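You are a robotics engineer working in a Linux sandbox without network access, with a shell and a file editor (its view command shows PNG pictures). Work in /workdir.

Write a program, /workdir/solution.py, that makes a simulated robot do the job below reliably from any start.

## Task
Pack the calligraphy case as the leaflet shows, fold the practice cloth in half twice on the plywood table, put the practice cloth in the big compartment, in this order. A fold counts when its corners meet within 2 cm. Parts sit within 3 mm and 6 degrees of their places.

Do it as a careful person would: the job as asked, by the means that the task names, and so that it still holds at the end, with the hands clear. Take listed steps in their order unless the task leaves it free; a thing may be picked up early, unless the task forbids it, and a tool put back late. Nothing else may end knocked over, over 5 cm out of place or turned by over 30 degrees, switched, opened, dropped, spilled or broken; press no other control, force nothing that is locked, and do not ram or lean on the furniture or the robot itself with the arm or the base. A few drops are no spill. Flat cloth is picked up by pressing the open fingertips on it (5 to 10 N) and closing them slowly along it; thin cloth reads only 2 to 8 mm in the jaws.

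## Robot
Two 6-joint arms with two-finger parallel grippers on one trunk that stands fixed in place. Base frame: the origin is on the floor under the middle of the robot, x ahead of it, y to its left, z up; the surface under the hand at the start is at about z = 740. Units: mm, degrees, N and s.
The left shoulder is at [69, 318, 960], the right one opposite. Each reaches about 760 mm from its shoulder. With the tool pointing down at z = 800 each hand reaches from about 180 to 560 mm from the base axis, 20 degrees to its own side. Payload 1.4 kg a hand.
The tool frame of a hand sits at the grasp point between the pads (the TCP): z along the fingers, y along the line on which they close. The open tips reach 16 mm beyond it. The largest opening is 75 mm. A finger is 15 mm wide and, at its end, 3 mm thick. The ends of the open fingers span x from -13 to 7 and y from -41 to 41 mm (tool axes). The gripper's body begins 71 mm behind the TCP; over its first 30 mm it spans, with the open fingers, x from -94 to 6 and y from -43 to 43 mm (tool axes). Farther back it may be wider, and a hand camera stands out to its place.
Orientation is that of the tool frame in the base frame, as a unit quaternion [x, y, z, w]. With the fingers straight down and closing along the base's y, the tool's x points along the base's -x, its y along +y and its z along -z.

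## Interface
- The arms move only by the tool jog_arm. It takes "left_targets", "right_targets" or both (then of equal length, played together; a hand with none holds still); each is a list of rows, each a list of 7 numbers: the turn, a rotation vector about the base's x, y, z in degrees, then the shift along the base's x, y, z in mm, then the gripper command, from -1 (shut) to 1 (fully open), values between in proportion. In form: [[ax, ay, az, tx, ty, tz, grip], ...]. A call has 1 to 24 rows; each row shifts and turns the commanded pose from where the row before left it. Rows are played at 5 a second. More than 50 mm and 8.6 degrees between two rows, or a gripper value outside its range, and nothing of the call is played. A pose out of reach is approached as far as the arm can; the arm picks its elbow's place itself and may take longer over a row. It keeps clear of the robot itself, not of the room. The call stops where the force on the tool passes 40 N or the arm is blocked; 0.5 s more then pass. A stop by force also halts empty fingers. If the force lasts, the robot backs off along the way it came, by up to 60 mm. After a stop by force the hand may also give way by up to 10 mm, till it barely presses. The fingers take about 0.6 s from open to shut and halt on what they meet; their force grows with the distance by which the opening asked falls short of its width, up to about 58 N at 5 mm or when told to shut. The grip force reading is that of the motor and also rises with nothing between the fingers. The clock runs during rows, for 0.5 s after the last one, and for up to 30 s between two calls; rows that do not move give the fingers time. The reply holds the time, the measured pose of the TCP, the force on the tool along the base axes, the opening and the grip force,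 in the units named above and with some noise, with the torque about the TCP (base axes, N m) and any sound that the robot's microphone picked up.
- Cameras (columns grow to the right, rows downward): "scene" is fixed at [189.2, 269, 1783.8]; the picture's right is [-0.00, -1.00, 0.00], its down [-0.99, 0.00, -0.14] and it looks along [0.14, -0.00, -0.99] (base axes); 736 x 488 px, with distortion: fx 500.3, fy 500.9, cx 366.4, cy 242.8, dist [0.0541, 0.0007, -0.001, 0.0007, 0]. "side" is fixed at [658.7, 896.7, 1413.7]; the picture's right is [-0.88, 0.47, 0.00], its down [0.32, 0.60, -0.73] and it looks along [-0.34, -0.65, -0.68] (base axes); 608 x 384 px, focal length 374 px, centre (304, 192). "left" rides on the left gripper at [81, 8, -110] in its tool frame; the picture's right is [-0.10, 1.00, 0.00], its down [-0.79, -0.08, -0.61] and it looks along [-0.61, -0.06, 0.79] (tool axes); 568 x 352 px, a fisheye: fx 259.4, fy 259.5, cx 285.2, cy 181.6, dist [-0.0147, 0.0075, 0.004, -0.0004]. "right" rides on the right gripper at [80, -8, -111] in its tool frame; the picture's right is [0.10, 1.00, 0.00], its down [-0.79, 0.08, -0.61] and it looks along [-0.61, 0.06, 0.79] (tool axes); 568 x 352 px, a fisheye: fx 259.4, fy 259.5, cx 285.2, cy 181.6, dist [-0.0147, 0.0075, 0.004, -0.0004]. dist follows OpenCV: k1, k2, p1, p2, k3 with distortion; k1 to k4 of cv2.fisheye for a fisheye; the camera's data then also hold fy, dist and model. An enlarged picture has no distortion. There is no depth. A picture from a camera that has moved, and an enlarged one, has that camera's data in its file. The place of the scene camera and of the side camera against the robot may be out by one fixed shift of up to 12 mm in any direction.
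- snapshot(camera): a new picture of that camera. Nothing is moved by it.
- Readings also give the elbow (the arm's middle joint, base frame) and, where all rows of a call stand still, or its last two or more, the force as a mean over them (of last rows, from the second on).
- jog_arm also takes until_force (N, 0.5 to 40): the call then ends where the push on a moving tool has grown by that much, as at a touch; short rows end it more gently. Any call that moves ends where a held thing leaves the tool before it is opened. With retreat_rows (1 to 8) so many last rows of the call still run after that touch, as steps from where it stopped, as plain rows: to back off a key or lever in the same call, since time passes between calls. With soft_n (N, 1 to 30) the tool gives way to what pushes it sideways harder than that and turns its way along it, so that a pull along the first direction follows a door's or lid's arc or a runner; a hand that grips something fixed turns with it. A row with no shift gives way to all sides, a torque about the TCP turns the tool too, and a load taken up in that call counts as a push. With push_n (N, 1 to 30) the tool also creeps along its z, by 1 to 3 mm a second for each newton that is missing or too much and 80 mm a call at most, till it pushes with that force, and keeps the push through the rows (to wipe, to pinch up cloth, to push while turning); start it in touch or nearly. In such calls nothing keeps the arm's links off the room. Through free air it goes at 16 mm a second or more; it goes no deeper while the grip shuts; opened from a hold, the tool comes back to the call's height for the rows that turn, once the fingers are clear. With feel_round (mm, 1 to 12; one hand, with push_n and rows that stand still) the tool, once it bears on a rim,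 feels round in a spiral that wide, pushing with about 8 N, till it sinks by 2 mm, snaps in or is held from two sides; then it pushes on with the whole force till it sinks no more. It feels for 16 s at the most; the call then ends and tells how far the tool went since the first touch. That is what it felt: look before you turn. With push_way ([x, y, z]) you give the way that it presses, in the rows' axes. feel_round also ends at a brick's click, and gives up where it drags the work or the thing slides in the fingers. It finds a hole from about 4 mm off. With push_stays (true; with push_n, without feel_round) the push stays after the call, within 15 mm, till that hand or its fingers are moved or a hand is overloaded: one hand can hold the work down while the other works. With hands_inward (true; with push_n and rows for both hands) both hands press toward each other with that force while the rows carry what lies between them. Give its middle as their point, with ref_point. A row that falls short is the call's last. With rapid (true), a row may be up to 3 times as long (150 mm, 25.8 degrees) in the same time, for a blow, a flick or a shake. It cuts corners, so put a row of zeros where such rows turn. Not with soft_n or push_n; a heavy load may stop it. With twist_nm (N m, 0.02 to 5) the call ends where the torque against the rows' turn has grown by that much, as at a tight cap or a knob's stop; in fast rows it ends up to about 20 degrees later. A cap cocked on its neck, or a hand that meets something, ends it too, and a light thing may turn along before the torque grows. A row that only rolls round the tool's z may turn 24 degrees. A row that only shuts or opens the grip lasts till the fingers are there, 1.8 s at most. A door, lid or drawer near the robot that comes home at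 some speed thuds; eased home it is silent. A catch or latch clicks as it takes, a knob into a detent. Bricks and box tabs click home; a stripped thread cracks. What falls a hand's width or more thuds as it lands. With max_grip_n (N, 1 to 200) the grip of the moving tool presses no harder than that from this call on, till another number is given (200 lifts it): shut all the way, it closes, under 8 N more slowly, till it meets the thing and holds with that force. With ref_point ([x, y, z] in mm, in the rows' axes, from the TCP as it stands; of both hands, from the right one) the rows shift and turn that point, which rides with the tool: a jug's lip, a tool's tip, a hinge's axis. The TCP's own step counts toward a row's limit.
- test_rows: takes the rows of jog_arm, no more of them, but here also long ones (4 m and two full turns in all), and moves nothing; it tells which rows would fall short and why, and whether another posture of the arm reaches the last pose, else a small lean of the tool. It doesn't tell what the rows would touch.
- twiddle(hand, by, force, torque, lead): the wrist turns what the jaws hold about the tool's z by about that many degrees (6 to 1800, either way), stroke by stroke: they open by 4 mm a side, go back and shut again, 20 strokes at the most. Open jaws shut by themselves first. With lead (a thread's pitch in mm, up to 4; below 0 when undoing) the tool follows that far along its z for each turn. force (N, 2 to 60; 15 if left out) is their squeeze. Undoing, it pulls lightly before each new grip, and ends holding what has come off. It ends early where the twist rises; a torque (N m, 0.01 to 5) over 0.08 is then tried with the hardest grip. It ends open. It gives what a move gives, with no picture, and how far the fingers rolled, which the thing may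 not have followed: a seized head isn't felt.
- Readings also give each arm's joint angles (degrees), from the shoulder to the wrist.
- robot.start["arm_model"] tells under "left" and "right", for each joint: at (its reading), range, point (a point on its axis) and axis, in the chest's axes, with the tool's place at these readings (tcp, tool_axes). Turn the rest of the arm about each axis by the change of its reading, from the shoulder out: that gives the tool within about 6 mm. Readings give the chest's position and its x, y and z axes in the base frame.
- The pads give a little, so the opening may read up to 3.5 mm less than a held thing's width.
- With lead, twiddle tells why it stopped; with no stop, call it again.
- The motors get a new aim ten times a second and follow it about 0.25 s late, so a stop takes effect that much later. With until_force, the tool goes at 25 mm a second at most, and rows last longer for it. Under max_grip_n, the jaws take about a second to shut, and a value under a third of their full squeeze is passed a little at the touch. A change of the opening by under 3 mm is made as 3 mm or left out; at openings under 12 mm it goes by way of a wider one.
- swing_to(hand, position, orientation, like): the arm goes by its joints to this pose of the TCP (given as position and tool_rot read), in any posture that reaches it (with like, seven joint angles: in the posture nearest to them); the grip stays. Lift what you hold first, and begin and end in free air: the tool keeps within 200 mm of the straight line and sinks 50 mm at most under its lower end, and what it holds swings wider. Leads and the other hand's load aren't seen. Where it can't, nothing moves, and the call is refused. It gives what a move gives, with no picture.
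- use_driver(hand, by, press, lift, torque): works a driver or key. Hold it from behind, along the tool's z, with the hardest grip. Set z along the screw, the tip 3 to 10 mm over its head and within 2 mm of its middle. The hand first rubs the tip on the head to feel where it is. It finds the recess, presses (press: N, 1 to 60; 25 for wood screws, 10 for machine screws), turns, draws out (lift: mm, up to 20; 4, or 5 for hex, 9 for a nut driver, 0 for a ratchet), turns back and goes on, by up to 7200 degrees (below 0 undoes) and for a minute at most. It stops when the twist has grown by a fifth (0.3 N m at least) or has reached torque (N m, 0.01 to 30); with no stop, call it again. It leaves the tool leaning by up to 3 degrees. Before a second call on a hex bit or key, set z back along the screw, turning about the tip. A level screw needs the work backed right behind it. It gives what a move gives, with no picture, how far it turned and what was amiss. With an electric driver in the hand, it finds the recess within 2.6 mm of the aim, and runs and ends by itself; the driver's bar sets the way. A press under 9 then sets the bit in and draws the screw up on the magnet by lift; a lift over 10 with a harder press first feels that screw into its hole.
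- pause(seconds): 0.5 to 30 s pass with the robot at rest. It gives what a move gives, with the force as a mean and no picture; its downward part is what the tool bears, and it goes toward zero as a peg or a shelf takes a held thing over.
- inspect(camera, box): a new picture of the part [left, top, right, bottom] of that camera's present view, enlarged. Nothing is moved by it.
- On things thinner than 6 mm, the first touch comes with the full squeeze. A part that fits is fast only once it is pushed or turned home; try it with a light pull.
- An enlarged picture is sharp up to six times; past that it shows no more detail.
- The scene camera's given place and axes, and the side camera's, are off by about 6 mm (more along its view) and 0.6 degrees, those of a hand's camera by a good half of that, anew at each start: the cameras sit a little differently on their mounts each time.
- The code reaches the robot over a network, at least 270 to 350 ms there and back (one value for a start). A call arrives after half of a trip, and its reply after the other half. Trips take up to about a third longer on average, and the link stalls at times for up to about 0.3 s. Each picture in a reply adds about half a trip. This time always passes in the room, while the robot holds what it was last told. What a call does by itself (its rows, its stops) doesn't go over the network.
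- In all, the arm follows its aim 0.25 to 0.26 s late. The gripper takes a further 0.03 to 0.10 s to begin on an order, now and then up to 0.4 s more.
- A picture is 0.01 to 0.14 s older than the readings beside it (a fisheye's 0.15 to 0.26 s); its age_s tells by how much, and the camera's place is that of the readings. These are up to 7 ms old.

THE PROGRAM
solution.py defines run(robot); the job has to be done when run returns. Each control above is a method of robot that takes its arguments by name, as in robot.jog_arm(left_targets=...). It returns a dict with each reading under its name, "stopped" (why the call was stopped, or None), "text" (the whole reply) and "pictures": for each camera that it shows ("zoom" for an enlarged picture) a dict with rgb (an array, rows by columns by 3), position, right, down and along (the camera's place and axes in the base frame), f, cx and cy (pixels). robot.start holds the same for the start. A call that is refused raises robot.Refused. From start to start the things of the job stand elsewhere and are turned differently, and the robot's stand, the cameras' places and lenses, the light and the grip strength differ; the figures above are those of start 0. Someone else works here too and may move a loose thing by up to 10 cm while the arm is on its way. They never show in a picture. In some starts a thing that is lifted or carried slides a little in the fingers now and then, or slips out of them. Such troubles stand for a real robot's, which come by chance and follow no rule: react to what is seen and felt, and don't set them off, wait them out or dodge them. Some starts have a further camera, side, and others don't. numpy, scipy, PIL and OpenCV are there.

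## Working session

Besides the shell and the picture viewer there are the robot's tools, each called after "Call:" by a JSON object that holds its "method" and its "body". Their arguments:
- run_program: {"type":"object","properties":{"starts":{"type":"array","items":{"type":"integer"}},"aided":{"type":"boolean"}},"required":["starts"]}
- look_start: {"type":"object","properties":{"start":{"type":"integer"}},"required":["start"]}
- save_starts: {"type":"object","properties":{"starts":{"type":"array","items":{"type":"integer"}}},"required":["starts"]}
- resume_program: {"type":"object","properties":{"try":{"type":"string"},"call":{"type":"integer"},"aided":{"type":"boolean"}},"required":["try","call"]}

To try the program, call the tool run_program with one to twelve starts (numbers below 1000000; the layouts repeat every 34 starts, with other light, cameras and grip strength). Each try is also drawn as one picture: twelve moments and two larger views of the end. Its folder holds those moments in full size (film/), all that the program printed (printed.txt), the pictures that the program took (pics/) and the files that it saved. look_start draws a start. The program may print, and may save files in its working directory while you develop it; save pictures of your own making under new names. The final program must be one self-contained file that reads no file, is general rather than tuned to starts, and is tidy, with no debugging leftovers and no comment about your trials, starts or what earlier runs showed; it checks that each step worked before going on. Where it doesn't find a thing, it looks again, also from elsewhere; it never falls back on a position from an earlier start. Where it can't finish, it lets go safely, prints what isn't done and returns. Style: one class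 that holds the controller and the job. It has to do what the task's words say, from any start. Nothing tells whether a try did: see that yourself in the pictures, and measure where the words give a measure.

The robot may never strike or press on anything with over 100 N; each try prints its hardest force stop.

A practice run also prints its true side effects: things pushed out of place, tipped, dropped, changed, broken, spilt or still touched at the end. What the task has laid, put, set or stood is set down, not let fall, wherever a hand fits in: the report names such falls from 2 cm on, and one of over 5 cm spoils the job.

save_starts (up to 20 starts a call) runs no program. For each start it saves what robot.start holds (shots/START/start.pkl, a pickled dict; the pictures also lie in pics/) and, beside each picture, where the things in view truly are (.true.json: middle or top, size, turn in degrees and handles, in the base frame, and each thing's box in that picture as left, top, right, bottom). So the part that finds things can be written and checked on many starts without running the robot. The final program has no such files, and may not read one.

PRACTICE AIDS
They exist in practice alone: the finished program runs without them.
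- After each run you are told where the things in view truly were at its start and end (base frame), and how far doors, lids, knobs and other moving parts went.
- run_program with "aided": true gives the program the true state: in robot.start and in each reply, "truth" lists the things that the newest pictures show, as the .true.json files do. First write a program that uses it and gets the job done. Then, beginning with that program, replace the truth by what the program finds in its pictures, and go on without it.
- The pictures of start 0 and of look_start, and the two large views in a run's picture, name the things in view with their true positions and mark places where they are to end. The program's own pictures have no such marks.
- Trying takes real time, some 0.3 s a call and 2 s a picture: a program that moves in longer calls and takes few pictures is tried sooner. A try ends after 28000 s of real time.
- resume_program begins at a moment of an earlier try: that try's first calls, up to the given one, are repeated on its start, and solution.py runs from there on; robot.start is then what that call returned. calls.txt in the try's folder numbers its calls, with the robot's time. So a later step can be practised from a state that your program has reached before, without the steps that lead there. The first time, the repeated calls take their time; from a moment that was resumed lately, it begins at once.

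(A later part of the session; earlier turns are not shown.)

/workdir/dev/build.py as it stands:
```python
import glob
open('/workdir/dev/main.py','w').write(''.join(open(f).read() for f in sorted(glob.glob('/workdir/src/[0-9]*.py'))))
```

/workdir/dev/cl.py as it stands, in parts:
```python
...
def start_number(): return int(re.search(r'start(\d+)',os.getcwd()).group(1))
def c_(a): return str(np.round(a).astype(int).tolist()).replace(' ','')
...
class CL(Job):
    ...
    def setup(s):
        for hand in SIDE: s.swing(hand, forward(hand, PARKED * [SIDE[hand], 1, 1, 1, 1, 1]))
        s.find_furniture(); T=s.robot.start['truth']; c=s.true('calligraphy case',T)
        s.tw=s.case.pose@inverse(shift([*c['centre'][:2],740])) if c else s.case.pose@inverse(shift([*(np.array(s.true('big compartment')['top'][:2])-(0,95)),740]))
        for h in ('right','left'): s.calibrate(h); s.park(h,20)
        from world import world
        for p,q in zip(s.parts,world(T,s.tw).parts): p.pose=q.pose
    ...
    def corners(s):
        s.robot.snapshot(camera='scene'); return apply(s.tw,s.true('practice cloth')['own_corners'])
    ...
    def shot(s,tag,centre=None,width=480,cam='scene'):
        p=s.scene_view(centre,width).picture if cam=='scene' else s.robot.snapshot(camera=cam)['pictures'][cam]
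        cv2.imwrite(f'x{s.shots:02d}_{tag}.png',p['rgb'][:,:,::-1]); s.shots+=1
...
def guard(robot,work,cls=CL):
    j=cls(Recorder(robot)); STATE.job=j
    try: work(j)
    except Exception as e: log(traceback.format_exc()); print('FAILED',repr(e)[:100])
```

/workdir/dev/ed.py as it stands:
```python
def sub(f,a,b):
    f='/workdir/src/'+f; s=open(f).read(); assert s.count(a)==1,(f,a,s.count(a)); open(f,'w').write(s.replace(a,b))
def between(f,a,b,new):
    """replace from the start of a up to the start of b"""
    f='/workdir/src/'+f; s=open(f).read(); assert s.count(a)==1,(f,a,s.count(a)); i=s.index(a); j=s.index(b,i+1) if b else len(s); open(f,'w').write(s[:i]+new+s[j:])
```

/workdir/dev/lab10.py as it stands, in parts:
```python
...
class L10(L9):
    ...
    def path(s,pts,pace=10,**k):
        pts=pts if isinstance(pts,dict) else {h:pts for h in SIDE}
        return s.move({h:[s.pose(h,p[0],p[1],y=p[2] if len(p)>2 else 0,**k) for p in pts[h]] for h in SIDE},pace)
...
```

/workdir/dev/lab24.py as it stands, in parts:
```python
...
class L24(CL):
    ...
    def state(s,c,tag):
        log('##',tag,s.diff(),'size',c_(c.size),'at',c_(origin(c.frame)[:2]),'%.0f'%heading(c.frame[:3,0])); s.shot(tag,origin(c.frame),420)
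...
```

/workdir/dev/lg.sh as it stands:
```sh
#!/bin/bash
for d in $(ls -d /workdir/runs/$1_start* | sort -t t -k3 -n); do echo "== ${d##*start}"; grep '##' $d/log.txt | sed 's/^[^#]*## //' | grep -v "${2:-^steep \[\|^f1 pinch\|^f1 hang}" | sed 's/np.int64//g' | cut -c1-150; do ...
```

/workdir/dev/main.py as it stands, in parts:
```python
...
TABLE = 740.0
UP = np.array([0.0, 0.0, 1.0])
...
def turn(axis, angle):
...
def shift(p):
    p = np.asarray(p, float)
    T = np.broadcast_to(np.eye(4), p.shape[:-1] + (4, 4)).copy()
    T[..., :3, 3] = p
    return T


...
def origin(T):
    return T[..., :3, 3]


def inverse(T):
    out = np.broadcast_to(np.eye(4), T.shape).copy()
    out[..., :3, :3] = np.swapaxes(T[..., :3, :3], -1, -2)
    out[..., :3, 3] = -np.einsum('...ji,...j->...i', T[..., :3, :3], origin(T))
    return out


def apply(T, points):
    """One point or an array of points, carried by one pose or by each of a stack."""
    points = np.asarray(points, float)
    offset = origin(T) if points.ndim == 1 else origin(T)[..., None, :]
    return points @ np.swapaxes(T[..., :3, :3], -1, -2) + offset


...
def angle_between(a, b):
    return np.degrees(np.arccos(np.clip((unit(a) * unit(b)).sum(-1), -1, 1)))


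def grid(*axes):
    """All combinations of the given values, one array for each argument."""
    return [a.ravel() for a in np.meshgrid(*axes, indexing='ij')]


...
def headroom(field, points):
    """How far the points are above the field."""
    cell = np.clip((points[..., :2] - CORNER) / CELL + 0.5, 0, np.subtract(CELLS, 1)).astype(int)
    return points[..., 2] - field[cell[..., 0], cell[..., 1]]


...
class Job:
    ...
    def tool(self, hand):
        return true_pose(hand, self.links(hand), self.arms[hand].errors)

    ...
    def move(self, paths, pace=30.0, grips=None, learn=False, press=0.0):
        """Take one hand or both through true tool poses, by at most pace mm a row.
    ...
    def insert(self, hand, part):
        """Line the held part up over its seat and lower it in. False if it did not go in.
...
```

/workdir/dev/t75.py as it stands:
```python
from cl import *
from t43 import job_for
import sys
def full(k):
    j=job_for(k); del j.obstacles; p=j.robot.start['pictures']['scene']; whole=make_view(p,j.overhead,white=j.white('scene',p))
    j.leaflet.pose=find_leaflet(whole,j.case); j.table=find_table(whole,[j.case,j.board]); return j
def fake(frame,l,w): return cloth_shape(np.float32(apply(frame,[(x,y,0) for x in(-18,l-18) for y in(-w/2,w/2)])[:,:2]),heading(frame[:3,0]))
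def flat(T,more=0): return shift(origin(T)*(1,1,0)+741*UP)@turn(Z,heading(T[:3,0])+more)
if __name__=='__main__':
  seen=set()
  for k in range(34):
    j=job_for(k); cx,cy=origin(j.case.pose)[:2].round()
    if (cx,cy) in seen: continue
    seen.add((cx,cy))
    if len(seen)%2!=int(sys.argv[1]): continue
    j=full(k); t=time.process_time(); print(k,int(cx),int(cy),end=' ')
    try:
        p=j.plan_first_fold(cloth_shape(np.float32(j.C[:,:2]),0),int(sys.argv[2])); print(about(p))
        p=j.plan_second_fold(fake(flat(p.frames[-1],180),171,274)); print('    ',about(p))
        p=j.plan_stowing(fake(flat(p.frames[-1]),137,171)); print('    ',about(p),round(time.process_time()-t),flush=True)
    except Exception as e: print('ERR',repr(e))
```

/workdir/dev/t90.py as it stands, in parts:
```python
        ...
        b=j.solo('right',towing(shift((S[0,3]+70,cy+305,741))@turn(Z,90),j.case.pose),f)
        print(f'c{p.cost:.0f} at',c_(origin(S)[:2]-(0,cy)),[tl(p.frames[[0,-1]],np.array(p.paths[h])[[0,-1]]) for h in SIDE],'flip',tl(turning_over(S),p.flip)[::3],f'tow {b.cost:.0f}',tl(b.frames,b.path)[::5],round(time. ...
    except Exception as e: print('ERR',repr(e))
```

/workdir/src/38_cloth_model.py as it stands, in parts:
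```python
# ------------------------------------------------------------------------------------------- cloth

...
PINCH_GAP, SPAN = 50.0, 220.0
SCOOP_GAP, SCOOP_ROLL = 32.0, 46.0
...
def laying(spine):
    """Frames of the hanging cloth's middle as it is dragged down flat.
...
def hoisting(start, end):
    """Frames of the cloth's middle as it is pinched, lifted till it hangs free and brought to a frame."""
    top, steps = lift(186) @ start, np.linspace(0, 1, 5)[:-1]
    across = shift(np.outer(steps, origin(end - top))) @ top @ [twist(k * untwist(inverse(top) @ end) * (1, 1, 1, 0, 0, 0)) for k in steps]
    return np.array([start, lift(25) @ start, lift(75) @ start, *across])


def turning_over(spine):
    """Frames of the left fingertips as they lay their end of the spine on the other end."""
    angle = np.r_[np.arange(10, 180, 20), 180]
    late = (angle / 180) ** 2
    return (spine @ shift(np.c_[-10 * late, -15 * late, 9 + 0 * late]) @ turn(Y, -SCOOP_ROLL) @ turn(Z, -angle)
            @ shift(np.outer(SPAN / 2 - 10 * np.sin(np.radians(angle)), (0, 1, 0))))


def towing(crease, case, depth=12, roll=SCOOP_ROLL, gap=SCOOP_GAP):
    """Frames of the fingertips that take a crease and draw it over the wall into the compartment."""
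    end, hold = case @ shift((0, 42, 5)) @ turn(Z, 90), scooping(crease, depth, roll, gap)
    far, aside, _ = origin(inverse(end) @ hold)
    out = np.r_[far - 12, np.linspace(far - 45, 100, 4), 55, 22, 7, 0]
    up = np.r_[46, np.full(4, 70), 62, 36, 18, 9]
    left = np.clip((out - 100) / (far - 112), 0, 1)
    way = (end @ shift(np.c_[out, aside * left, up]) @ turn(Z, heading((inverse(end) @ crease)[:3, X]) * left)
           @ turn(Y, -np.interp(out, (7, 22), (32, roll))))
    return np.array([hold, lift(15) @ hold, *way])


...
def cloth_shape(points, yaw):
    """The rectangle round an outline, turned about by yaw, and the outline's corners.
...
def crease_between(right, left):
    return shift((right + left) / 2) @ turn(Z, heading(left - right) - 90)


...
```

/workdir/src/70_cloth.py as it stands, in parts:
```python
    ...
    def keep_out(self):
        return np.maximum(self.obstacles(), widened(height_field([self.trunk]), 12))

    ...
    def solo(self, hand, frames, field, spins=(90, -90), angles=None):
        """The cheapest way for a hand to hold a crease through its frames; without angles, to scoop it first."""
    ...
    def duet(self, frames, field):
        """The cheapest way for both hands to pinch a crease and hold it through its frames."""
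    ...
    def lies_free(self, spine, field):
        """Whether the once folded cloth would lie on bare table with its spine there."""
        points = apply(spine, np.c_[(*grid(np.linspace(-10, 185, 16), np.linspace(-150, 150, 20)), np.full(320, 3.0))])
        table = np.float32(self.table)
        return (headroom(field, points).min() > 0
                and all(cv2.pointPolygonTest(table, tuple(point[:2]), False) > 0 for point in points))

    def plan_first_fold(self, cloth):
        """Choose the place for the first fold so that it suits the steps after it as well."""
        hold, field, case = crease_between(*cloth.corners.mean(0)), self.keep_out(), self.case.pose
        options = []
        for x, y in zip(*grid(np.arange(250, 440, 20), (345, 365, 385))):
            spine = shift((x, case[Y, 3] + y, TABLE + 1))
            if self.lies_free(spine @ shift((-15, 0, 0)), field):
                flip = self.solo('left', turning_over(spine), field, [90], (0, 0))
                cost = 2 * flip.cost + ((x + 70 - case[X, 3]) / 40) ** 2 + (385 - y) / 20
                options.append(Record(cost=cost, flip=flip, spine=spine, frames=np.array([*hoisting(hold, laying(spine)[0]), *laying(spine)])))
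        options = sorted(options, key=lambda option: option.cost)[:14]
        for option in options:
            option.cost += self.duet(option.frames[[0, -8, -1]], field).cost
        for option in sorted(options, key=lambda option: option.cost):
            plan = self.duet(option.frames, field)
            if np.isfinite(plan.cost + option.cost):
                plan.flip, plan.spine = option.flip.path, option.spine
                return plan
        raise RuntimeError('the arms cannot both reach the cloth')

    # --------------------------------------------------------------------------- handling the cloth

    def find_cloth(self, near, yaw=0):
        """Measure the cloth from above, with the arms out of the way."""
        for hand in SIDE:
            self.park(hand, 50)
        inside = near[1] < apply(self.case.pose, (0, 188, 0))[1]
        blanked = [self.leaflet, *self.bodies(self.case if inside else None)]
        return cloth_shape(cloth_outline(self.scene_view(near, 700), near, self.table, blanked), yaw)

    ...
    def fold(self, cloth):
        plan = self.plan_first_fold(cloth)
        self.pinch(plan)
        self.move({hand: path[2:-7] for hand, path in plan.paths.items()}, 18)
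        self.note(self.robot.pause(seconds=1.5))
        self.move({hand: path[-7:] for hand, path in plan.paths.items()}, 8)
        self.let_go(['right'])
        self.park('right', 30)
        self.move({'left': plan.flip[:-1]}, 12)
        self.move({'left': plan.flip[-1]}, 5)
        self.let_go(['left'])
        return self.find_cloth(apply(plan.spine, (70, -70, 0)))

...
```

Call:
{"method": "run_program", "body": {"starts": [3,41,76,111,149,187,231,266], "aided": true}}

```text
start 3: the program ran to its end; ended at 347 s after 165 calls; force stops 0; side effects: none; picture: runs/046_start3/film.png
truly, at the start (base frame, mm): beige writing brush middle [413.0, 528.0, 764.0], turned -90.0 degrees; brass paperweight middle [498.0, 610.0, 749.0], turned -85.0 degrees; brown writing brush middle [413.0, 488.0, 764.0], turned -90.0 degrees; brass paperweight middle [529.0, 567.0, 758.0], turned -81.0 degrees; ink stone middle [238.0, 375.0, 758.0], turned -5.0 degrees; black ink bottle middle [486.0, 443.0, 782.0], turned -90.0 degrees; stone seal middle [558.0, 520.0, 777.0], turned 13.0 degrees; seal paste pot middle [512.0, 383.0, 760.0], turned 121.0 degrees; ink stone cover middle [408.0, 405.0, 757.0], turned -90.0 degrees; paste pot cover middle [548.0, 467.0, 763.0], turned -90.0 degrees; practice cloth middle [414.0, 170.0, 741.0], its own corners [[240.0, 314.0, 741.0], [237.0, 40.0, 741.0], [580.0, 32.0, 741.0], [583.0, 305.0, 741.0]], 100% lying open; plywood table top [598.0, 155.0, 740.0], turned 90.0 degrees; big compartment top [398.0, -95.0, 744.0], turned -90.0 degrees; calligraphy case middle [398.0, -190.0, 753.0], turned -90.0 degrees; calligraphy parts board middle [413.0, 475.0, 750.0], turned -90.0 degrees
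truly, at the end (base frame, mm): beige writing brush middle [413.0, 528.0, 764.0], turned -90.0 degrees; brass paperweight middle [498.0, 610.0, 749.0], turned -85.0 degrees; brown writing brush middle [413.0, 488.0, 764.0], turned -90.0 degrees; brass paperweight middle [529.0, 567.0, 758.0], turned -81.0 degrees; ink stone middle [238.0, 375.0, 758.0], turned -5.0 degrees; black ink bottle middle [486.0, 443.0, 782.0], turned -90.0 degrees; stone seal middle [558.0, 520.0, 777.0], turned 13.0 degrees; seal paste pot middle [512.0, 383.0, 760.0], turned 121.0 degrees; ink stone cover middle [408.0, 405.0, 757.0], turned -90.0 degrees; paste pot cover middle [548.0, 467.0, 763.0], turned -90.0 degrees; practice cloth middle [394.0, -99.0, 750.0], its own corners [[307.0, -46.0, 747.0], [316.0, -23.0, 745.0], [317.0, -18.0, 747.0], [321.0, -57.0, 748.0]], 29% lying open; plywood table top [598.0, 155.0, 740.0], turned 90.0 degrees; big compartment top [398.0, -95.0, 744.0], turned -90.0 degrees; letter rail middle [371.0, -602.0, 759.0], turned -90.0 degrees; blue letter tile middle [438.0, -539.0, 780.0], turned -90.0 degrees; orange letter tile middle [438.0, -581.0, 780.0], turned -90.0 degrees

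start 41: the program ran to its end; ended at 426 s after 193 calls; force stops 0; side effects: none; picture: runs/046_start41/film.png
truly, at the start (base frame, mm): beige writing brush middle [363.0, 628.0, 764.0], turned -90.0 degrees; brass paperweight middle [305.0, 709.0, 755.0], turned -52.0 degrees; brown writing brush middle [363.0, 588.0, 764.0], turned -90.0 degrees; brass paperweight middle [456.0, 691.0, 758.0], turned 75.0 degrees; ink stone middle [218.0, 499.0, 760.0], turned -15.0 degrees; black ink bottle middle [436.0, 543.0, 782.0], turned -90.0 degrees; stone seal middle [288.0, 439.0, 768.0], turned -169.0 degrees; seal paste pot middle [496.0, 491.0, 760.0], turned -90.0 degrees; ink stone cover middle [358.0, 505.0, 757.0], turned -90.0 degrees; paste pot cover middle [498.0, 567.0, 763.0], turned -90.0 degrees; practice cloth middle [365.0, 269.0, 741.0], its own corners [[190.0, 412.0, 741.0], [190.0, 139.0, 741.0], [531.0, 132.0, 744.0], [533.0, 405.0, 741.0]], 100% lying open; plywood table top [548.0, 255.0, 740.0], turned 90.0 degrees; big compartment top [348.0, 5.0, 744.0], turned -90.0 degrees; calligraphy case middle [348.0, -90.0, 753.0], turned -90.0 degrees; calligraphy parts board middle [363.0, 575.0, 750.0], turned -90.0 degrees; calligraphy leaflet middle [622.0, 135.0, 873.0], turned -100.0 degrees
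truly, at the end (base frame, mm): beige writing brush middle [363.0, 628.0, 764.0], turned -90.0 degrees; brass paperweight middle [305.0, 709.0, 755.0], turned -52.0 degrees; brown writing brush middle [363.0, 588.0, 764.0], turned -90.0 degrees; brass paperweight middle [456.0, 691.0, 758.0], turned 75.0 degrees; ink stone middle [218.0, 499.0, 760.0], turned -15.0 degrees; black ink bottle middle [436.0, 543.0, 782.0], turned -90.0 degrees; stone seal middle [256.0, 431.0, 750.0], turned -166.0 degrees; seal paste pot middle [496.0, 491.0, 760.0], turned -90.0 degrees; ink stone cover middle [358.0, 505.0, 757.0], turned -90.0 degrees; paste pot cover middle [498.0, 567.0, 763.0], turned -90.0 degrees; practice cloth middle [344.0, 8.0, 749.0], its own corners [[249.0, 63.0, 749.0], [264.0, 73.0, 745.0], [269.0, 78.0, 746.0], [262.0, 62.0, 748.0]], 27% lying open; plywood table top [548.0, 255.0, 740.0], turned 90.0 degrees; big compartment top [348.0, 5.0, 744.0], turned -90.0 degrees; letter rail middle [321.0, -502.0, 759.0], turned -90.0 degrees; red letter tile middle [388.0, -523.0, 780.0], turned -90.0 degrees; orange letter tile middle [388.0, -481.0, 780.0], turned -90.0 degrees

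start 76: the program ran to its end; ended at 55 s after 37 calls; force stops 0; side effects: none; picture: runs/046_start76/film.png
truly, at the start (base frame, mm): beige writing brush middle [416.0, 511.0, 764.0], turned -91.0 degrees; brass paperweight middle [309.0, 628.0, 749.0], turned -150.0 degrees; brown writing brush middle [415.0, 471.0, 764.0], turned -91.0 degrees; brass paperweight middle [468.0, 607.0, 748.0], turned 84.0 degrees; ink stone middle [241.0, 368.0, 758.0], turned 178.0 degrees; black ink bottle middle [488.0, 426.0, 782.0], turned -90.0 degrees; stone seal middle [301.0, 382.0, 777.0], turned 105.0 degrees; seal paste pot middle [561.0, 360.0, 760.0], turned -113.0 degrees; ink stone cover middle [410.0, 388.0, 757.0], turned -90.0 degrees; paste pot cover middle [257.0, 462.0, 763.0], turned -46.0 degrees; practice cloth middle [414.0, 169.0, 741.0], its own corners [[240.0, 314.0, 741.0], [237.0, 40.0, 741.0], [580.0, 32.0, 741.0], [583.0, 305.0, 741.0]], 100% lying open; plywood table top [598.0, 155.0, 740.0], turned 90.0 degrees; big compartment top [398.0, -95.0, 744.0], turned -90.0 degrees; calligraphy parts board middle [415.0, 458.0, 750.0], turned -90.0 degrees; calligraphy case middle [398.0, -190.0, 753.0], turned -90.0 degrees
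truly, at the end (base frame, mm): beige writing brush middle [416.0, 511.0, 764.0], turned -91.0 degrees; brass paperweight middle [309.0, 628.0, 749.0], turned -150.0 degrees; brown writing brush middle [415.0, 471.0, 764.0], turned -91.0 degrees; brass paperweight middle [468.0, 607.0, 748.0], turned 84.0 degrees; ink stone middle [241.0, 368.0, 758.0], turned 178.0 degrees; black ink bottle middle [488.0, 426.0, 782.0], turned -90.0 degrees; stone seal middle [301.0, 382.0, 777.0], turned 105.0 degrees; seal paste pot middle [561.0, 360.0, 760.0], turned -113.0 degrees; ink stone cover middle [410.0, 388.0, 757.0], turned -90.0 degrees; paste pot cover middle [257.0, 462.0, 763.0], turned -46.0 degrees; practice cloth middle [414.0, 169.0, 741.0], its own corners [[240.0, 314.0, 741.0], [237.0, 40.0, 741.0], [580.0, 32.0, 741.0], [583.0, 305.0, 741.0]], 100% lying open; plywood table top [598.0, 155.0, 740.0], turned 90.0 degrees; big compartment top [398.0, -95.0, 744.0], turned -90.0 degrees; letter rail middle [371.0, -602.0, 759.0], turned -90.0 degrees; blue letter tile middle [438.0, -539.0, 780.0], turned -90.0 degrees; orange letter tile middle [438.0, -581.0, 780.0], turned -90.0 degrees
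FAILED RuntimeError('the arms cannot both reach the cloth')

start 111: the program ran to its end; ended at 391 s after 185 calls; force stops 0; side effects: none; picture: runs/046_start111/film.png
truly, at the start (base frame, mm): beige writing brush middle [363.0, 428.0, 764.0], turned -90.0 degrees; brass paperweight middle [225.0, 402.0, 758.0], turned -7.0 degrees; brown writing brush middle [363.0, 388.0, 764.0], turned -90.0 degrees; brass paperweight middle [457.0, 497.0, 758.0], turned -165.0 degrees; ink stone middle [220.0, 279.0, 760.0], turned 148.0 degrees; black ink bottle middle [436.0, 343.0, 782.0], turned -90.0 degrees; stone seal middle [519.0, 240.0, 768.0], turned -171.0 degrees; seal paste pot middle [539.0, 435.0, 757.0], turned -144.0 degrees; ink stone cover middle [358.0, 305.0, 757.0], turned -90.0 degrees; paste pot cover middle [339.0, 525.0, 754.0], turned 172.0 degrees; practice cloth middle [364.0, 69.0, 741.0], its own corners [[190.0, 214.0, 741.0], [187.0, -60.0, 741.0], [530.0, -68.0, 741.0], [533.0, 205.0, 741.0]], 100% lying open; plywood table top [548.0, 55.0, 740.0], turned 90.0 degrees; big compartment top [348.0, -195.0, 744.0], turned -90.0 degrees; calligraphy parts board middle [363.0, 375.0, 750.0], turned -90.0 degrees; calligraphy case middle [348.0, -290.0, 753.0], turned -90.0 degrees; calligraphy leaflet middle [658.0, 52.0, 873.0], turned -88.0 degrees
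truly, at the end (base frame, mm): beige writing brush middle [363.0, 428.0, 764.0], turned -90.0 degrees; brass paperweight middle [225.0, 402.0, 758.0], turned -7.0 degrees; brown writing brush middle [363.0, 388.0, 764.0], turned -90.0 degrees; brass paperweight middle [457.0, 497.0, 758.0], turned -165.0 degrees; ink stone middle [220.0, 279.0, 760.0], turned 148.0 degrees; black ink bottle middle [436.0, 343.0, 782.0], turned -90.0 degrees; stone seal middle [519.0, 240.0, 768.0], turned -171.0 degrees; seal paste pot middle [539.0, 435.0, 757.0], turned -144.0 degrees; ink stone cover middle [358.0, 305.0, 757.0], turned -90.0 degrees; paste pot cover middle [339.0, 525.0, 754.0], turned 172.0 degrees; practice cloth middle [347.0, -198.0, 748.0], its own corners [[256.0, -136.0, 750.0], [271.0, -132.0, 745.0], [272.0, -130.0, 746.0], [269.0, -133.0, 748.0]], 28% lying open; plywood table top [548.0, 55.0, 740.0], turned 90.0 degrees; big compartment top [348.0, -195.0, 744.0], turned -90.0 degrees; blue letter tile middle [388.0, -639.0, 780.0], turned -90.0 degrees; orange letter tile middle [388.0, -681.0, 780.0], turned -90.0 degrees; letter rail middle [321.0, -702.0, 759.0], turned -90.0 degrees

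start 149: the program ran to its end; ended at 365 s after 171 calls; force stops 0; side effects: none; picture: runs/046_start149/film.png
truly, at the start (base frame, mm): beige writing brush middle [411.0, 567.0, 764.0], turned -91.0 degrees; brass paperweight middle [252.0, 634.0, 758.0], turned -110.0 degrees; brown writing brush middle [411.0, 527.0, 764.0], turned -91.0 degrees; brass paperweight middle [453.0, 649.0, 756.0], turned -2.0 degrees; ink stone middle [297.0, 446.0, 760.0], turned -91.0 degrees; black ink bottle middle [522.0, 686.0, 756.0], turned 1.0 degrees; stone seal middle [288.0, 383.0, 768.0], turned 176.0 degrees; seal paste pot middle [564.0, 438.0, 760.0], turned -158.0 degrees; ink stone cover middle [404.0, 445.0, 757.0], turned -91.0 degrees; paste pot cover middle [545.0, 504.0, 763.0], turned -91.0 degrees; practice cloth middle [414.0, 219.0, 741.0], its own corners [[240.0, 364.0, 741.0], [237.0, 90.0, 741.0], [580.0, 82.0, 741.0], [583.0, 355.0, 741.0]], 100% lying open; plywood table top [598.0, 205.0, 740.0], turned 90.0 degrees; big compartment top [398.0, -45.0, 744.0], turned -90.0 degrees; calligraphy case middle [398.0, -140.0, 753.0], turned -90.0 degrees; calligraphy parts board middle [410.0, 515.0, 750.0], turned -91.0 degrees
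truly, at the end (base frame, mm): beige writing brush middle [411.0, 567.0, 764.0], turned -91.0 degrees; brass paperweight middle [252.0, 634.0, 758.0], turned -110.0 degrees; brown writing brush middle [411.0, 527.0, 764.0], turned -91.0 degrees; brass paperweight middle [453.0, 649.0, 756.0], turned -2.0 degrees; ink stone middle [297.0, 446.0, 760.0], turned -91.0 degrees; black ink bottle middle [522.0, 686.0, 756.0], turned 1.0 degrees; stone seal middle [288.0, 383.0, 768.0], turned 176.0 degrees; seal paste pot middle [564.0, 438.0, 760.0], turned -158.0 degrees; ink stone cover middle [404.0, 445.0, 757.0], turned -91.0 degrees; paste pot cover middle [545.0, 504.0, 763.0], turned -91.0 degrees; practice cloth middle [387.0, -43.0, 749.0], its own corners [[292.0, 11.0, 750.0], [299.0, 8.0, 745.0], [299.0, 10.0, 747.0], [309.0, 19.0, 749.0]], 27% lying open; plywood table top [598.0, 205.0, 740.0], turned 90.0 degrees; big compartment top [398.0, -45.0, 744.0], turned -90.0 degrees; letter rail middle [371.0, -552.0, 759.0], turned -90.0 degrees; orange letter tile middle [438.0, -531.0, 780.0], turned -90.0 degrees; blue letter tile middle [438.0, -489.0, 780.0], turned -90.0 degrees

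start 187: the program ran to its end; ended at 369 s after 170 calls; force stops 0; side effects: none; picture: runs/046_start187/film.png
truly, at the start (base frame, mm): beige writing brush middle [363.0, 478.0, 764.0], turned -90.0 degrees; brass paperweight middle [217.0, 557.0, 756.0], turned 1.0 degrees; brown writing brush middle [363.0, 438.0, 764.0], turned -90.0 degrees; brass paperweight middle [444.0, 543.0, 758.0], turned -52.0 degrees; ink stone middle [251.0, 355.0, 760.0], turned -90.0 degrees; black ink bottle middle [436.0, 393.0, 782.0], turned -90.0 degrees; stone seal middle [583.0, 363.0, 750.0], turned -168.0 degrees; seal paste pot middle [505.0, 297.0, 758.0], turned 97.0 degrees; ink stone cover middle [358.0, 355.0, 757.0], turned -90.0 degrees; paste pot cover middle [498.0, 417.0, 763.0], turned -90.0 degrees; practice cloth middle [364.0, 119.0, 741.0], its own corners [[190.0, 264.0, 741.0], [187.0, -10.0, 741.0], [530.0, -18.0, 741.0], [533.0, 255.0, 741.0]], 100% lying open; plywood table top [548.0, 105.0, 740.0], turned 90.0 degrees; big compartment top [348.0, -145.0, 744.0], turned -90.0 degrees; calligraphy parts board middle [363.0, 425.0, 750.0], turned -90.0 degrees; calligraphy case middle [348.0, -240.0, 753.0], turned -90.0 degrees; calligraphy leaflet middle [648.0, 43.0, 873.0], turned -94.0 degrees
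truly, at the end (base frame, mm): beige writing brush middle [363.0, 478.0, 764.0], turned -90.0 degrees; brass paperweight middle [217.0, 557.0, 756.0], turned 1.0 degrees; brown writing brush middle [363.0, 438.0, 764.0], turned -90.0 degrees; brass paperweight middle [444.0, 543.0, 758.0], turned -52.0 degrees; ink stone middle [251.0, 355.0, 760.0], turned -90.0 degrees; black ink bottle middle [436.0, 393.0, 782.0], turned -90.0 degrees; stone seal middle [583.0, 363.0, 750.0], turned -168.0 degrees; seal paste pot middle [505.0, 297.0, 758.0], turned 97.0 degrees; ink stone cover middle [358.0, 355.0, 757.0], turned -90.0 degrees; paste pot cover middle [498.0, 417.0, 763.0], turned -90.0 degrees; practice cloth middle [348.0, -147.0, 750.0], its own corners [[267.0, -77.0, 748.0], [258.0, -91.0, 745.0], [257.0, -88.0, 747.0], [272.0, -116.0, 749.0]], 28% lying open; plywood table top [548.0, 105.0, 740.0], turned 90.0 degrees; big compartment top [348.0, -145.0, 744.0], turned -90.0 degrees; blue letter tile middle [388.0, -589.0, 780.0], turned -90.0 degrees; letter rail middle [321.0, -652.0, 759.0], turned -90.0 degrees; orange letter tile middle [388.0, -631.0, 780.0], turned -90.0 degrees

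start 231: the program ran to its end; ended at 357 s after 162 calls; force stops 0; side effects: none; picture: runs/046_start231/film.png
truly, at the start (base frame, mm): beige writing brush middle [413.0, 528.0, 764.0], turned -90.0 degrees; brass paperweight middle [301.0, 617.0, 754.0], turned 60.0 degrees; brown writing brush middle [413.0, 488.0, 764.0], turned -90.0 degrees; brass paperweight middle [427.0, 614.0, 749.0], turned -99.0 degrees; ink stone middle [269.0, 385.0, 760.0], turned 180.0 degrees; black ink bottle middle [514.0, 624.0, 773.0], turned 153.0 degrees; stone seal middle [322.0, 402.0, 777.0], turned -134.0 degrees; seal paste pot middle [546.0, 391.0, 760.0], turned -90.0 degrees; ink stone cover middle [398.0, 382.0, 757.0], turned 161.0 degrees; paste pot cover middle [548.0, 467.0, 763.0], turned -90.0 degrees; practice cloth middle [414.0, 169.0, 741.0], its own corners [[240.0, 314.0, 741.0], [237.0, 40.0, 741.0], [580.0, 32.0, 741.0], [583.0, 305.0, 741.0]], 100% lying open; plywood table top [598.0, 155.0, 740.0], turned 90.0 degrees; big compartment top [398.0, -95.0, 744.0], turned -90.0 degrees; calligraphy parts board middle [413.0, 475.0, 750.0], turned -90.0 degrees; calligraphy case middle [398.0, -190.0, 753.0], turned -90.0 degrees
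truly, at the end (base frame, mm): beige writing brush middle [413.0, 528.0, 764.0], turned -90.0 degrees; brass paperweight middle [301.0, 617.0, 754.0], turned 60.0 degrees; brown writing brush middle [413.0, 488.0, 764.0], turned -90.0 degrees; brass paperweight middle [427.0, 614.0, 749.0], turned -99.0 degrees; ink stone middle [269.0, 385.0, 760.0], turned 180.0 degrees; black ink bottle middle [514.0, 624.0, 773.0], turned 153.0 degrees; stone seal middle [322.0, 402.0, 777.0], turned -134.0 degrees; seal paste pot middle [546.0, 391.0, 760.0], turned -90.0 degrees; ink stone cover middle [398.0, 382.0, 757.0], turned 161.0 degrees; paste pot cover middle [548.0, 467.0, 763.0], turned -90.0 degrees; practice cloth middle [394.0, -96.0, 749.0], its own corners [[312.0, -36.0, 749.0], [315.0, -23.0, 745.0], [318.0, -22.0, 747.0], [320.0, -32.0, 748.0]], 27% lying open; plywood table top [598.0, 155.0, 740.0], turned 90.0 degrees; big compartment top [398.0, -95.0, 744.0], turned -90.0 degrees; letter rail middle [371.0, -602.0, 759.0], turned -90.0 degrees; blue letter tile middle [438.0, -539.0, 780.0], turned -90.0 degrees; orange letter tile middle [438.0, -581.0, 780.0], turned -90.0 degrees

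start 266: the program ran to its end; ended at 417 s after 217 calls; force stops 0; side effects: none; picture: runs/046_start266/film.png
truly, at the start (base frame, mm): beige writing brush middle [363.0, 478.0, 764.0], turned -90.0 degrees; brass paperweight middle [225.0, 569.0, 754.0], turned 58.0 degrees; brown writing brush middle [363.0, 438.0, 764.0], turned -90.0 degrees; brass paperweight middle [401.0, 564.0, 755.0], turned -30.0 degrees; ink stone middle [218.0, 324.0, 760.0], turned -111.0 degrees; black ink bottle middle [332.0, 604.0, 756.0], turned 176.0 degrees; stone seal middle [352.0, 288.0, 768.0], turned 156.0 degrees; seal paste pot middle [455.0, 315.0, 760.0], turned 109.0 degrees; ink stone cover middle [535.0, 493.0, 756.0], turned -102.0 degrees; paste pot cover middle [498.0, 417.0, 763.0], turned -90.0 degrees; practice cloth middle [364.0, 119.0, 741.0], its own corners [[190.0, 264.0, 741.0], [187.0, -10.0, 741.0], [530.0, -18.0, 741.0], [533.0, 255.0, 741.0]], 100% lying open; plywood table top [548.0, 105.0, 740.0], turned 90.0 degrees; big compartment top [348.0, -145.0, 744.0], turned -90.0 degrees; calligraphy parts board middle [363.0, 425.0, 750.0], turned -90.0 degrees; calligraphy case middle [348.0, -240.0, 753.0], turned -90.0 degrees; calligraphy leaflet middle [658.0, -14.0, 873.0], turned -86.0 degrees
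truly, at the end (base frame, mm): beige writing brush middle [363.0, 478.0, 764.0], turned -90.0 degrees; brass paperweight middle [225.0, 569.0, 754.0], turned 58.0 degrees; brown writing brush middle [363.0, 438.0, 764.0], turned -90.0 degrees; brass paperweight middle [401.0, 564.0, 755.0], turned -30.0 degrees; ink stone middle [218.0, 324.0, 760.0], turned -111.0 degrees; black ink bottle middle [332.0, 604.0, 756.0], turned 176.0 degrees; stone seal middle [310.0, 288.0, 754.0], turned 79.0 degrees; seal paste pot middle [455.0, 315.0, 760.0], turned 109.0 degrees; ink stone cover middle [535.0, 493.0, 756.0], turned -102.0 degrees; paste pot cover middle [498.0, 417.0, 763.0], turned -90.0 degrees; practice cloth middle [374.0, 152.0, 747.0], its own corners [[362.0, -35.0, 741.0], [524.0, 77.0, 741.0], [363.0, 314.0, 761.0], [261.0, 252.0, 741.0]], 61% lying open; plywood table top [548.0, 105.0, 740.0], turned 90.0 degrees; big compartment top [348.0, -145.0, 744.0], turned -90.0 degrees; blue letter tile middle [388.0, -589.0, 780.0], turned -90.0 degrees; letter rail middle [321.0, -652.0, 759.0], turned -90.0 degrees; orange letter tile middle [388.0, -631.0, 780.0], turned -90.0 degrees
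```

```bash
cd /workdir; dev/lg.sh 046 xxxx
```

```text
== 3
f1 pinch True x1.5g26 x2.0g23 [2.3, 2.2]
hang [25,19,29,34] [[-9,11],[-16,10]]
f1 [[7,11],[1,9]]
f2 [[5,-50],[12,-43],[13,-33]] spread 50 size [181,136] at [435,118] -0
rot [[3,-49],[9,-43],[10,-34]] spread 49 size [180,135] at [437,211] -3
probe 0 12 46 32 2 -0.5 gap 9.0 [[6,-42],[9,-43],[10,-34]] spread 44
probe 0 6 46 32 2 -0.5 gap 3.9 [[7,-36],[10,-42],[11,-32]] spread 43
probe 0 12 55 32 2 -0.5 gap 3.2 [[9,-28],[10,-42],[11,-32]] spread 43
probe 0 12 46 32 2 3 gap 3.4 [[10,-28],[10,-42],[12,-32]] spread 43
tow 0 18 46 40 2 -0.5 gap 3.5
in [[14,-11],[4,-39],[5,-34]] spread 39 size [177,149] at [392,-93] -3
== 41
f1 pinch True x-1.5g23 x2.5g21 x-1.0g24 x2.5g22 [2.1, 1.9]
hang [12,31,45,14] [[-8,11],[-7,11]]
f1 [[4,6],[-13,22]]
f2 [[7,-8],[-6,-18],[-19,3]] spread 29 size [177,136] at [389,168] 1
rot [[7,-7],[-7,-19],[-19,2]] spread 28 size [179,141] at [382,308] -1
probe 0 6 46 32 2 -0.5 gap 3.4 [[10,-1],[-7,-19],[-19,2]] spread 30
probe 0 12 55 32 2 -0.5 gap 6.3 [[12,2],[-7,-19],[-19,3]] spread 31
probe 0 12 46 32 2 3 gap 3.8 [[12,1],[-7,-19],[-19,2]] spread 31
probe 0 18 46 40 2 -0.5 gap 3.8 [[12,1],[-7,-19],[-19,2]] spread 31
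tow 0 12 46 24 2 -0.5 gap 3.8
in [[13,-1],[-7,-16],[-2,-11]] spread 25 size [184,142] at [346,6] 1
== 76
== 111
f1 pinch True x-1.5g22 x2.5g22 x-2.0g22 x3.0g22 [2.0, 2.0]
hang [19,25,33,34] [[-9,3],[-6,3]]
f1 [[7,2],[0,3]]
f2 [[8,-6],[-2,-10],[-1,-7]] spread 11 size [184,137] at [433,-4] 0
rot [[8,-5],[-2,-9],[-2,-7]] spread 11 size [177,136] at [436,104] -1
probe 0 12 46 32 2 3 gap 7.1 [[11,0],[-2,-9],[-1,-7]] spread 16
probe 0 18 46 40 2 -0.5 gap 4.1 [[12,2],[-1,-9],[-1,-7]] spread 17
probe 0 12 46 24 2 -0.5 gap 3.1 [[11,-2],[-2,-7],[-2,-4]] spread 14
probe 0 12 46 32 8 -0.5 gap 3.4 [[12,-1],[-2,-6],[-1,-3]] spread 15
no plan 55 26
tow 0 12 46 32 2 -0.5 gap 3.7
in [[13,3],[-3,-3],[-2,-1]] spread 18 size [182,137] at [357,-196] 0
== 149
f1 pinch True x-1.5g22 x4.0g25 [2.2, 1.9]
hang [15,14,23,31] [[-12,3],[-6,2]]
f1 [[7,3],[0,1]]
f2 [[10,-3],[13,9],[13,11]] spread 17 size [179,138] at [458,156] 0
rot [[11,-2],[13,9],[13,10]] spread 17 size [178,136] at [467,269] -1
probe 0 18 46 40 2 -0.5 gap 4.6 [[13,2],[13,11],[13,13]] spread 19
probe 0 12 46 24 2 -0.5 gap 0.0 [[14,2],[13,11],[13,12]] spread 18
probe 0 12 46 32 8 -0.5 gap 2.9 [[14,3],[13,11],[13,13]] spread 19
no plan 55 26
tow 0 12 46 32 2 -0.5 gap 3.4
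in [[17,8],[10,9],[10,11]] spread 19 size [178,142] at [396,-34] 5
== 187
f1 pinch True x-2.5g23 x2.5g22 x-1.5g23 x2.5g22 [2.0, 2.0]
hang [22,25,34,32] [[-15,7],[-6,7]]
f1 [[9,7],[-1,5]]
f2 [[-3,-55],[13,-34],[12,-28]] spread 55 size [180,144] at [393,29] -2
rot [[-4,-53],[12,-34],[12,-29]] spread 53 size [181,140] at [392,173] -4
probe 0 12 46 24 2 -0.5 gap 8.1 [[-5,-50],[12,-33],[11,-28]] spread 50
probe 0 12 46 32 8 -0.5 gap 3.5 [[-3,-48],[14,-33],[13,-28]] spread 48
no plan 55 26
probe 0 12 46 32 2 -0.5 gap 3.2 [[-2,-48],[14,-33],[13,-28]] spread 48
tow 0 6 46 32 2 -0.5 gap 2.9
in [[5,-39],[15,-28],[14,-25]] spread 39 size [179,140] at [341,-139] 1
== 231
f1 pinch True x-1.0g22 x3.5g23 [2.2, 2.2]
hang [15,21,28,24] [[-18,6],[-3,7]]
f1 [[4,5],[2,6]]
f2 [[10,-3],[6,5],[8,11]] spread 15 size [179,138] at [436,90] -2
rot [[10,-1],[5,5],[7,10]] spread 12 size [177,137] at [440,203] 0
probe 0 12 46 32 8 -0.5 gap 10.8 [[9,-1],[6,5],[7,10]] spread 13
no plan 55 26
probe 0 12 46 32 2 -0.5 gap 8.6 [[10,2],[5,4],[7,9]] spread 12
probe 0 6 46 32 2 -0.5 gap 4.0 [[9,4],[6,0],[7,5]] spread 10
probe 0 12 55 32 2 -0.5 gap 7.2 [[8,4],[6,0],[7,5]] spread 9
tow 0 12 46 32 2 3 gap 2.9
in [[8,4],[2,-10],[5,-9]] spread 15 size [172,143] at [405,-98] -1
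== 266
f1 pinch False x-1.5g23 x2.0g23 x-0.5g38 x0.5g25 x23.5g29 x1.5g25 [49.9, 49.7]
f1 [[-250,6],[-336,2]]
f2 [[-253,8],[49,-268],[-287,-263]] spread 409 size [324,294] at [371,135] -2
rot [[-97,287],[-102,-61],[-261,177]] spread 349 size [218,293] at [380,152] 32
no plan 55 26
probe 0 12 46 32 2 -0.5 gap 0.0 [[-98,288],[-103,-61],[-262,177]] spread 350
probe 0 6 46 32 2 -0.5 gap 0.0 [[-97,289],[-103,-61],[-262,177]] spread 351
no plan 55 32
tow 0 12 46 32 2 3 gap 0.0
in [[-99,288],[-102,-61],[-262,177]] spread 350 size [206,193] at [399,106] 33
```

```bash
cd /workdir
python - <<'EOF'
import sys; sys.path.insert(0,'dev')
from ed import *
between('70_cloth.py','    def plan_first_fold','    # ------------------------------------------------------------------------'+'--- handling the cloth','''    def plan_folds(self, cloth):
        """Choose the place for the folds, and the hands' ways through both of them."""
        hold, field, case = crease_between(*cloth.corners.mean(0)), self.keep_out(), self.case.pose
        options = []
        for x, y in zip(*grid(np.arange(250, 440, 20), (345, 365, 385))):
            spine = shift((x, case[Y, 3] + y, TABLE + 1))
            if self.lies_free(spine @ shift((-15, 0, 0)), field):
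                frames = np.array([*hoisting(hold, laying(spine)[0]), *laying(spine)])
                flip = self.solo('left', turning_over(spine, *self.variant), field, [90], (0, 0))
                hems = apply(laying(spine)[0], [(0, -140, 0), (0, 140, 0)]) + (35, 0, -165)
                cost = (2 * flip.cost + ((x + 70 - case[X, 3]) / 40) ** 2 + (385 - y) / 20
                        + np.maximum(0, -headroom(field, hems)).max() / 4)
                options.append(Record(cost=cost + self.duet(frames[[0, -8, -1]], field).cost,
                                      flip=flip, spine=spine, frames=frames))
        for option in sorted(options, key=lambda option: option.cost):
            plan = self.duet(option.frames, field)
            if np.isfinite(plan.cost + option.cost):
                plan.flip, plan.spine = option.flip.path, option.spine
                return plan
        raise RuntimeError('the arms cannot both reach the cloth')

''')
sub('70_cloth.py','self.plan_first_fold(cloth)','self.plan_folds(cloth)')
between('38_cloth_model.py','def turning_over','def towing','''def turning_over(spine, peak=46, slack=10, back=10, more=15):
    """Frames of the left fingertips as they lay their end of the spine on the other end."""
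    angle = np.r_[np.arange(10, 180, 20), 180]
    late, arch = (angle / 180) ** 2, np.sin(np.radians(angle))
    return (spine @ shift(np.c_[-back * late, -more * late, 9 + 0 * late]) @ turn(Y, -SCOOP_ROLL - (peak - SCOOP_ROLL) * arch)
            @ turn(Z, -angle) @ shift(np.outer(SPAN / 2 - slack * arch, (0, 1, 0))))


''')
sub('70_cloth.py','''        self.move({'left': plan.flip[:-1]}, 12)
''','''        self.flip(plan)
''')
EOF
cat > dev/lab25.py <<'EOF'
from lab24 import *
class L25(L24):
    def flip(s,plan):
        S=plan.spine; log('## spine',c_(origin(S)[:2]),s.variant)
        for k,T in enumerate(plan.flip[:-1]):
            if k<3: continue
            s.move({'left':plan.flip[:4] if k==3 else T},12); C=apply(inverse(S),s.corners()); s.shot('flip',origin(S)+(90,-20,0),400)
            log('##  ',10+20*k,c_(apply(inverse(S)@s.tool('left'),16*UP)),c_(C[[0,3]]))
EOF
cat > solution.py <<'EOF'
import sys; sys.path.insert(0,'/workdir/dev')
from lab25 import *
def work(j):
    n=start_number()//34%4; j.variant=((46,10),(70,10),(88,5),(25,10))[n]; j.setup()
    q=j.fold(j.find_cloth(origin(j.case.pose)+(16,359,0))); j.state(q,'f2')
def run(robot): guard(robot,work,L25)
EOF
python dev/build.py && python -c "import solution" && cd dev && cat > t92.py <<'EOF'
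from t75 import *
for k in (3,7,9,13):
  j=full(k); cx,cy=origin(j.case.pose)[:2].round()
  for v in ((46,10),(70,10),(88,5),(25,10)):
    j.variant=v; t=time.process_time()
    try:
        p=j.plan_folds(cloth_shape(np.float32(j.C[:,:2]),0)); S=p.spine; F=turning_over(S,*v)
        print(k,v,f'c{p.cost:.0f} at',c_(origin(S)[:2]-(0,cy)),[int(angle_between(a[:3,2],-b[:3,2])) for a,b in zip(F,p.flip)],round(time.process_time()-t),flush=True)
    except Exception as e: print('ERR',repr(e))
EOF
python t92.py
```

```text
3 (46, 10) c20 at [330,385] [14, 7, 4, 4, 4, 4, 4, 4, 4, 7] 3
3 (70, 10) c19 at [350,385] [14, 14, 15, 15, 9, 4, 4, 4, 7, 7] 3
3 (88, 5) c21 at [390,365] [7, 15, 25, 26, 20, 14, 9, 4, 0, 7] 4
3 (25, 10) c20 at [330,385] [11, 4, 4, 4, 4, 4, 4, 4, 4, 7] 4
7 (46, 10) c31 at [310,385] [4, 0, 0, 0, 0, 0, 0, 0, 4, 14] 2
7 (70, 10) c29 at [330,365] [7, 9, 14, 19, 19, 14, 9, 4, 7, 7] 2
7 (88, 5) c34 at [330,385] [4, 14, 24, 40, 44, 40, 36, 25, 15, 14] 2
7 (25, 10) c31 at [310,385] [0, 0, 0, 0, 0, 0, 0, 0, 0, 14] 2
9 (46, 10) c20 at [310,365] [14, 4, 0, 0, 0, 0, 0, 0, 4, 14] 2
9 (70, 10) c17 at [330,365] [14, 11, 11, 7, 4, 4, 4, 0, 4, 7] 2
9 (88, 5) c16 at [350,345] [9, 11, 9, 7, 7, 4, 7, 7, 7, 17] 2
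9 (25, 10) c17 at [330,385] [9, 4, 0, 0, 0, 0, 0, 0, 0, 4] 2
13 (46, 10) c23 at [330,365] [11, 4, 4, 4, 4, 4, 4, 4, 4, 7] 3
13 (70, 10) c23 at [330,365] [14, 15, 20, 20, 15, 9, 4, 4, 7, 7] 2
13 (88, 5) c27 at [370,365] [7, 15, 26, 35, 30, 19, 14, 10, 11, 7] 2
13 (25, 10) c23 at [330,365] [7, 4, 4, 4, 4, 4, 4, 4, 4, 7] 2
```

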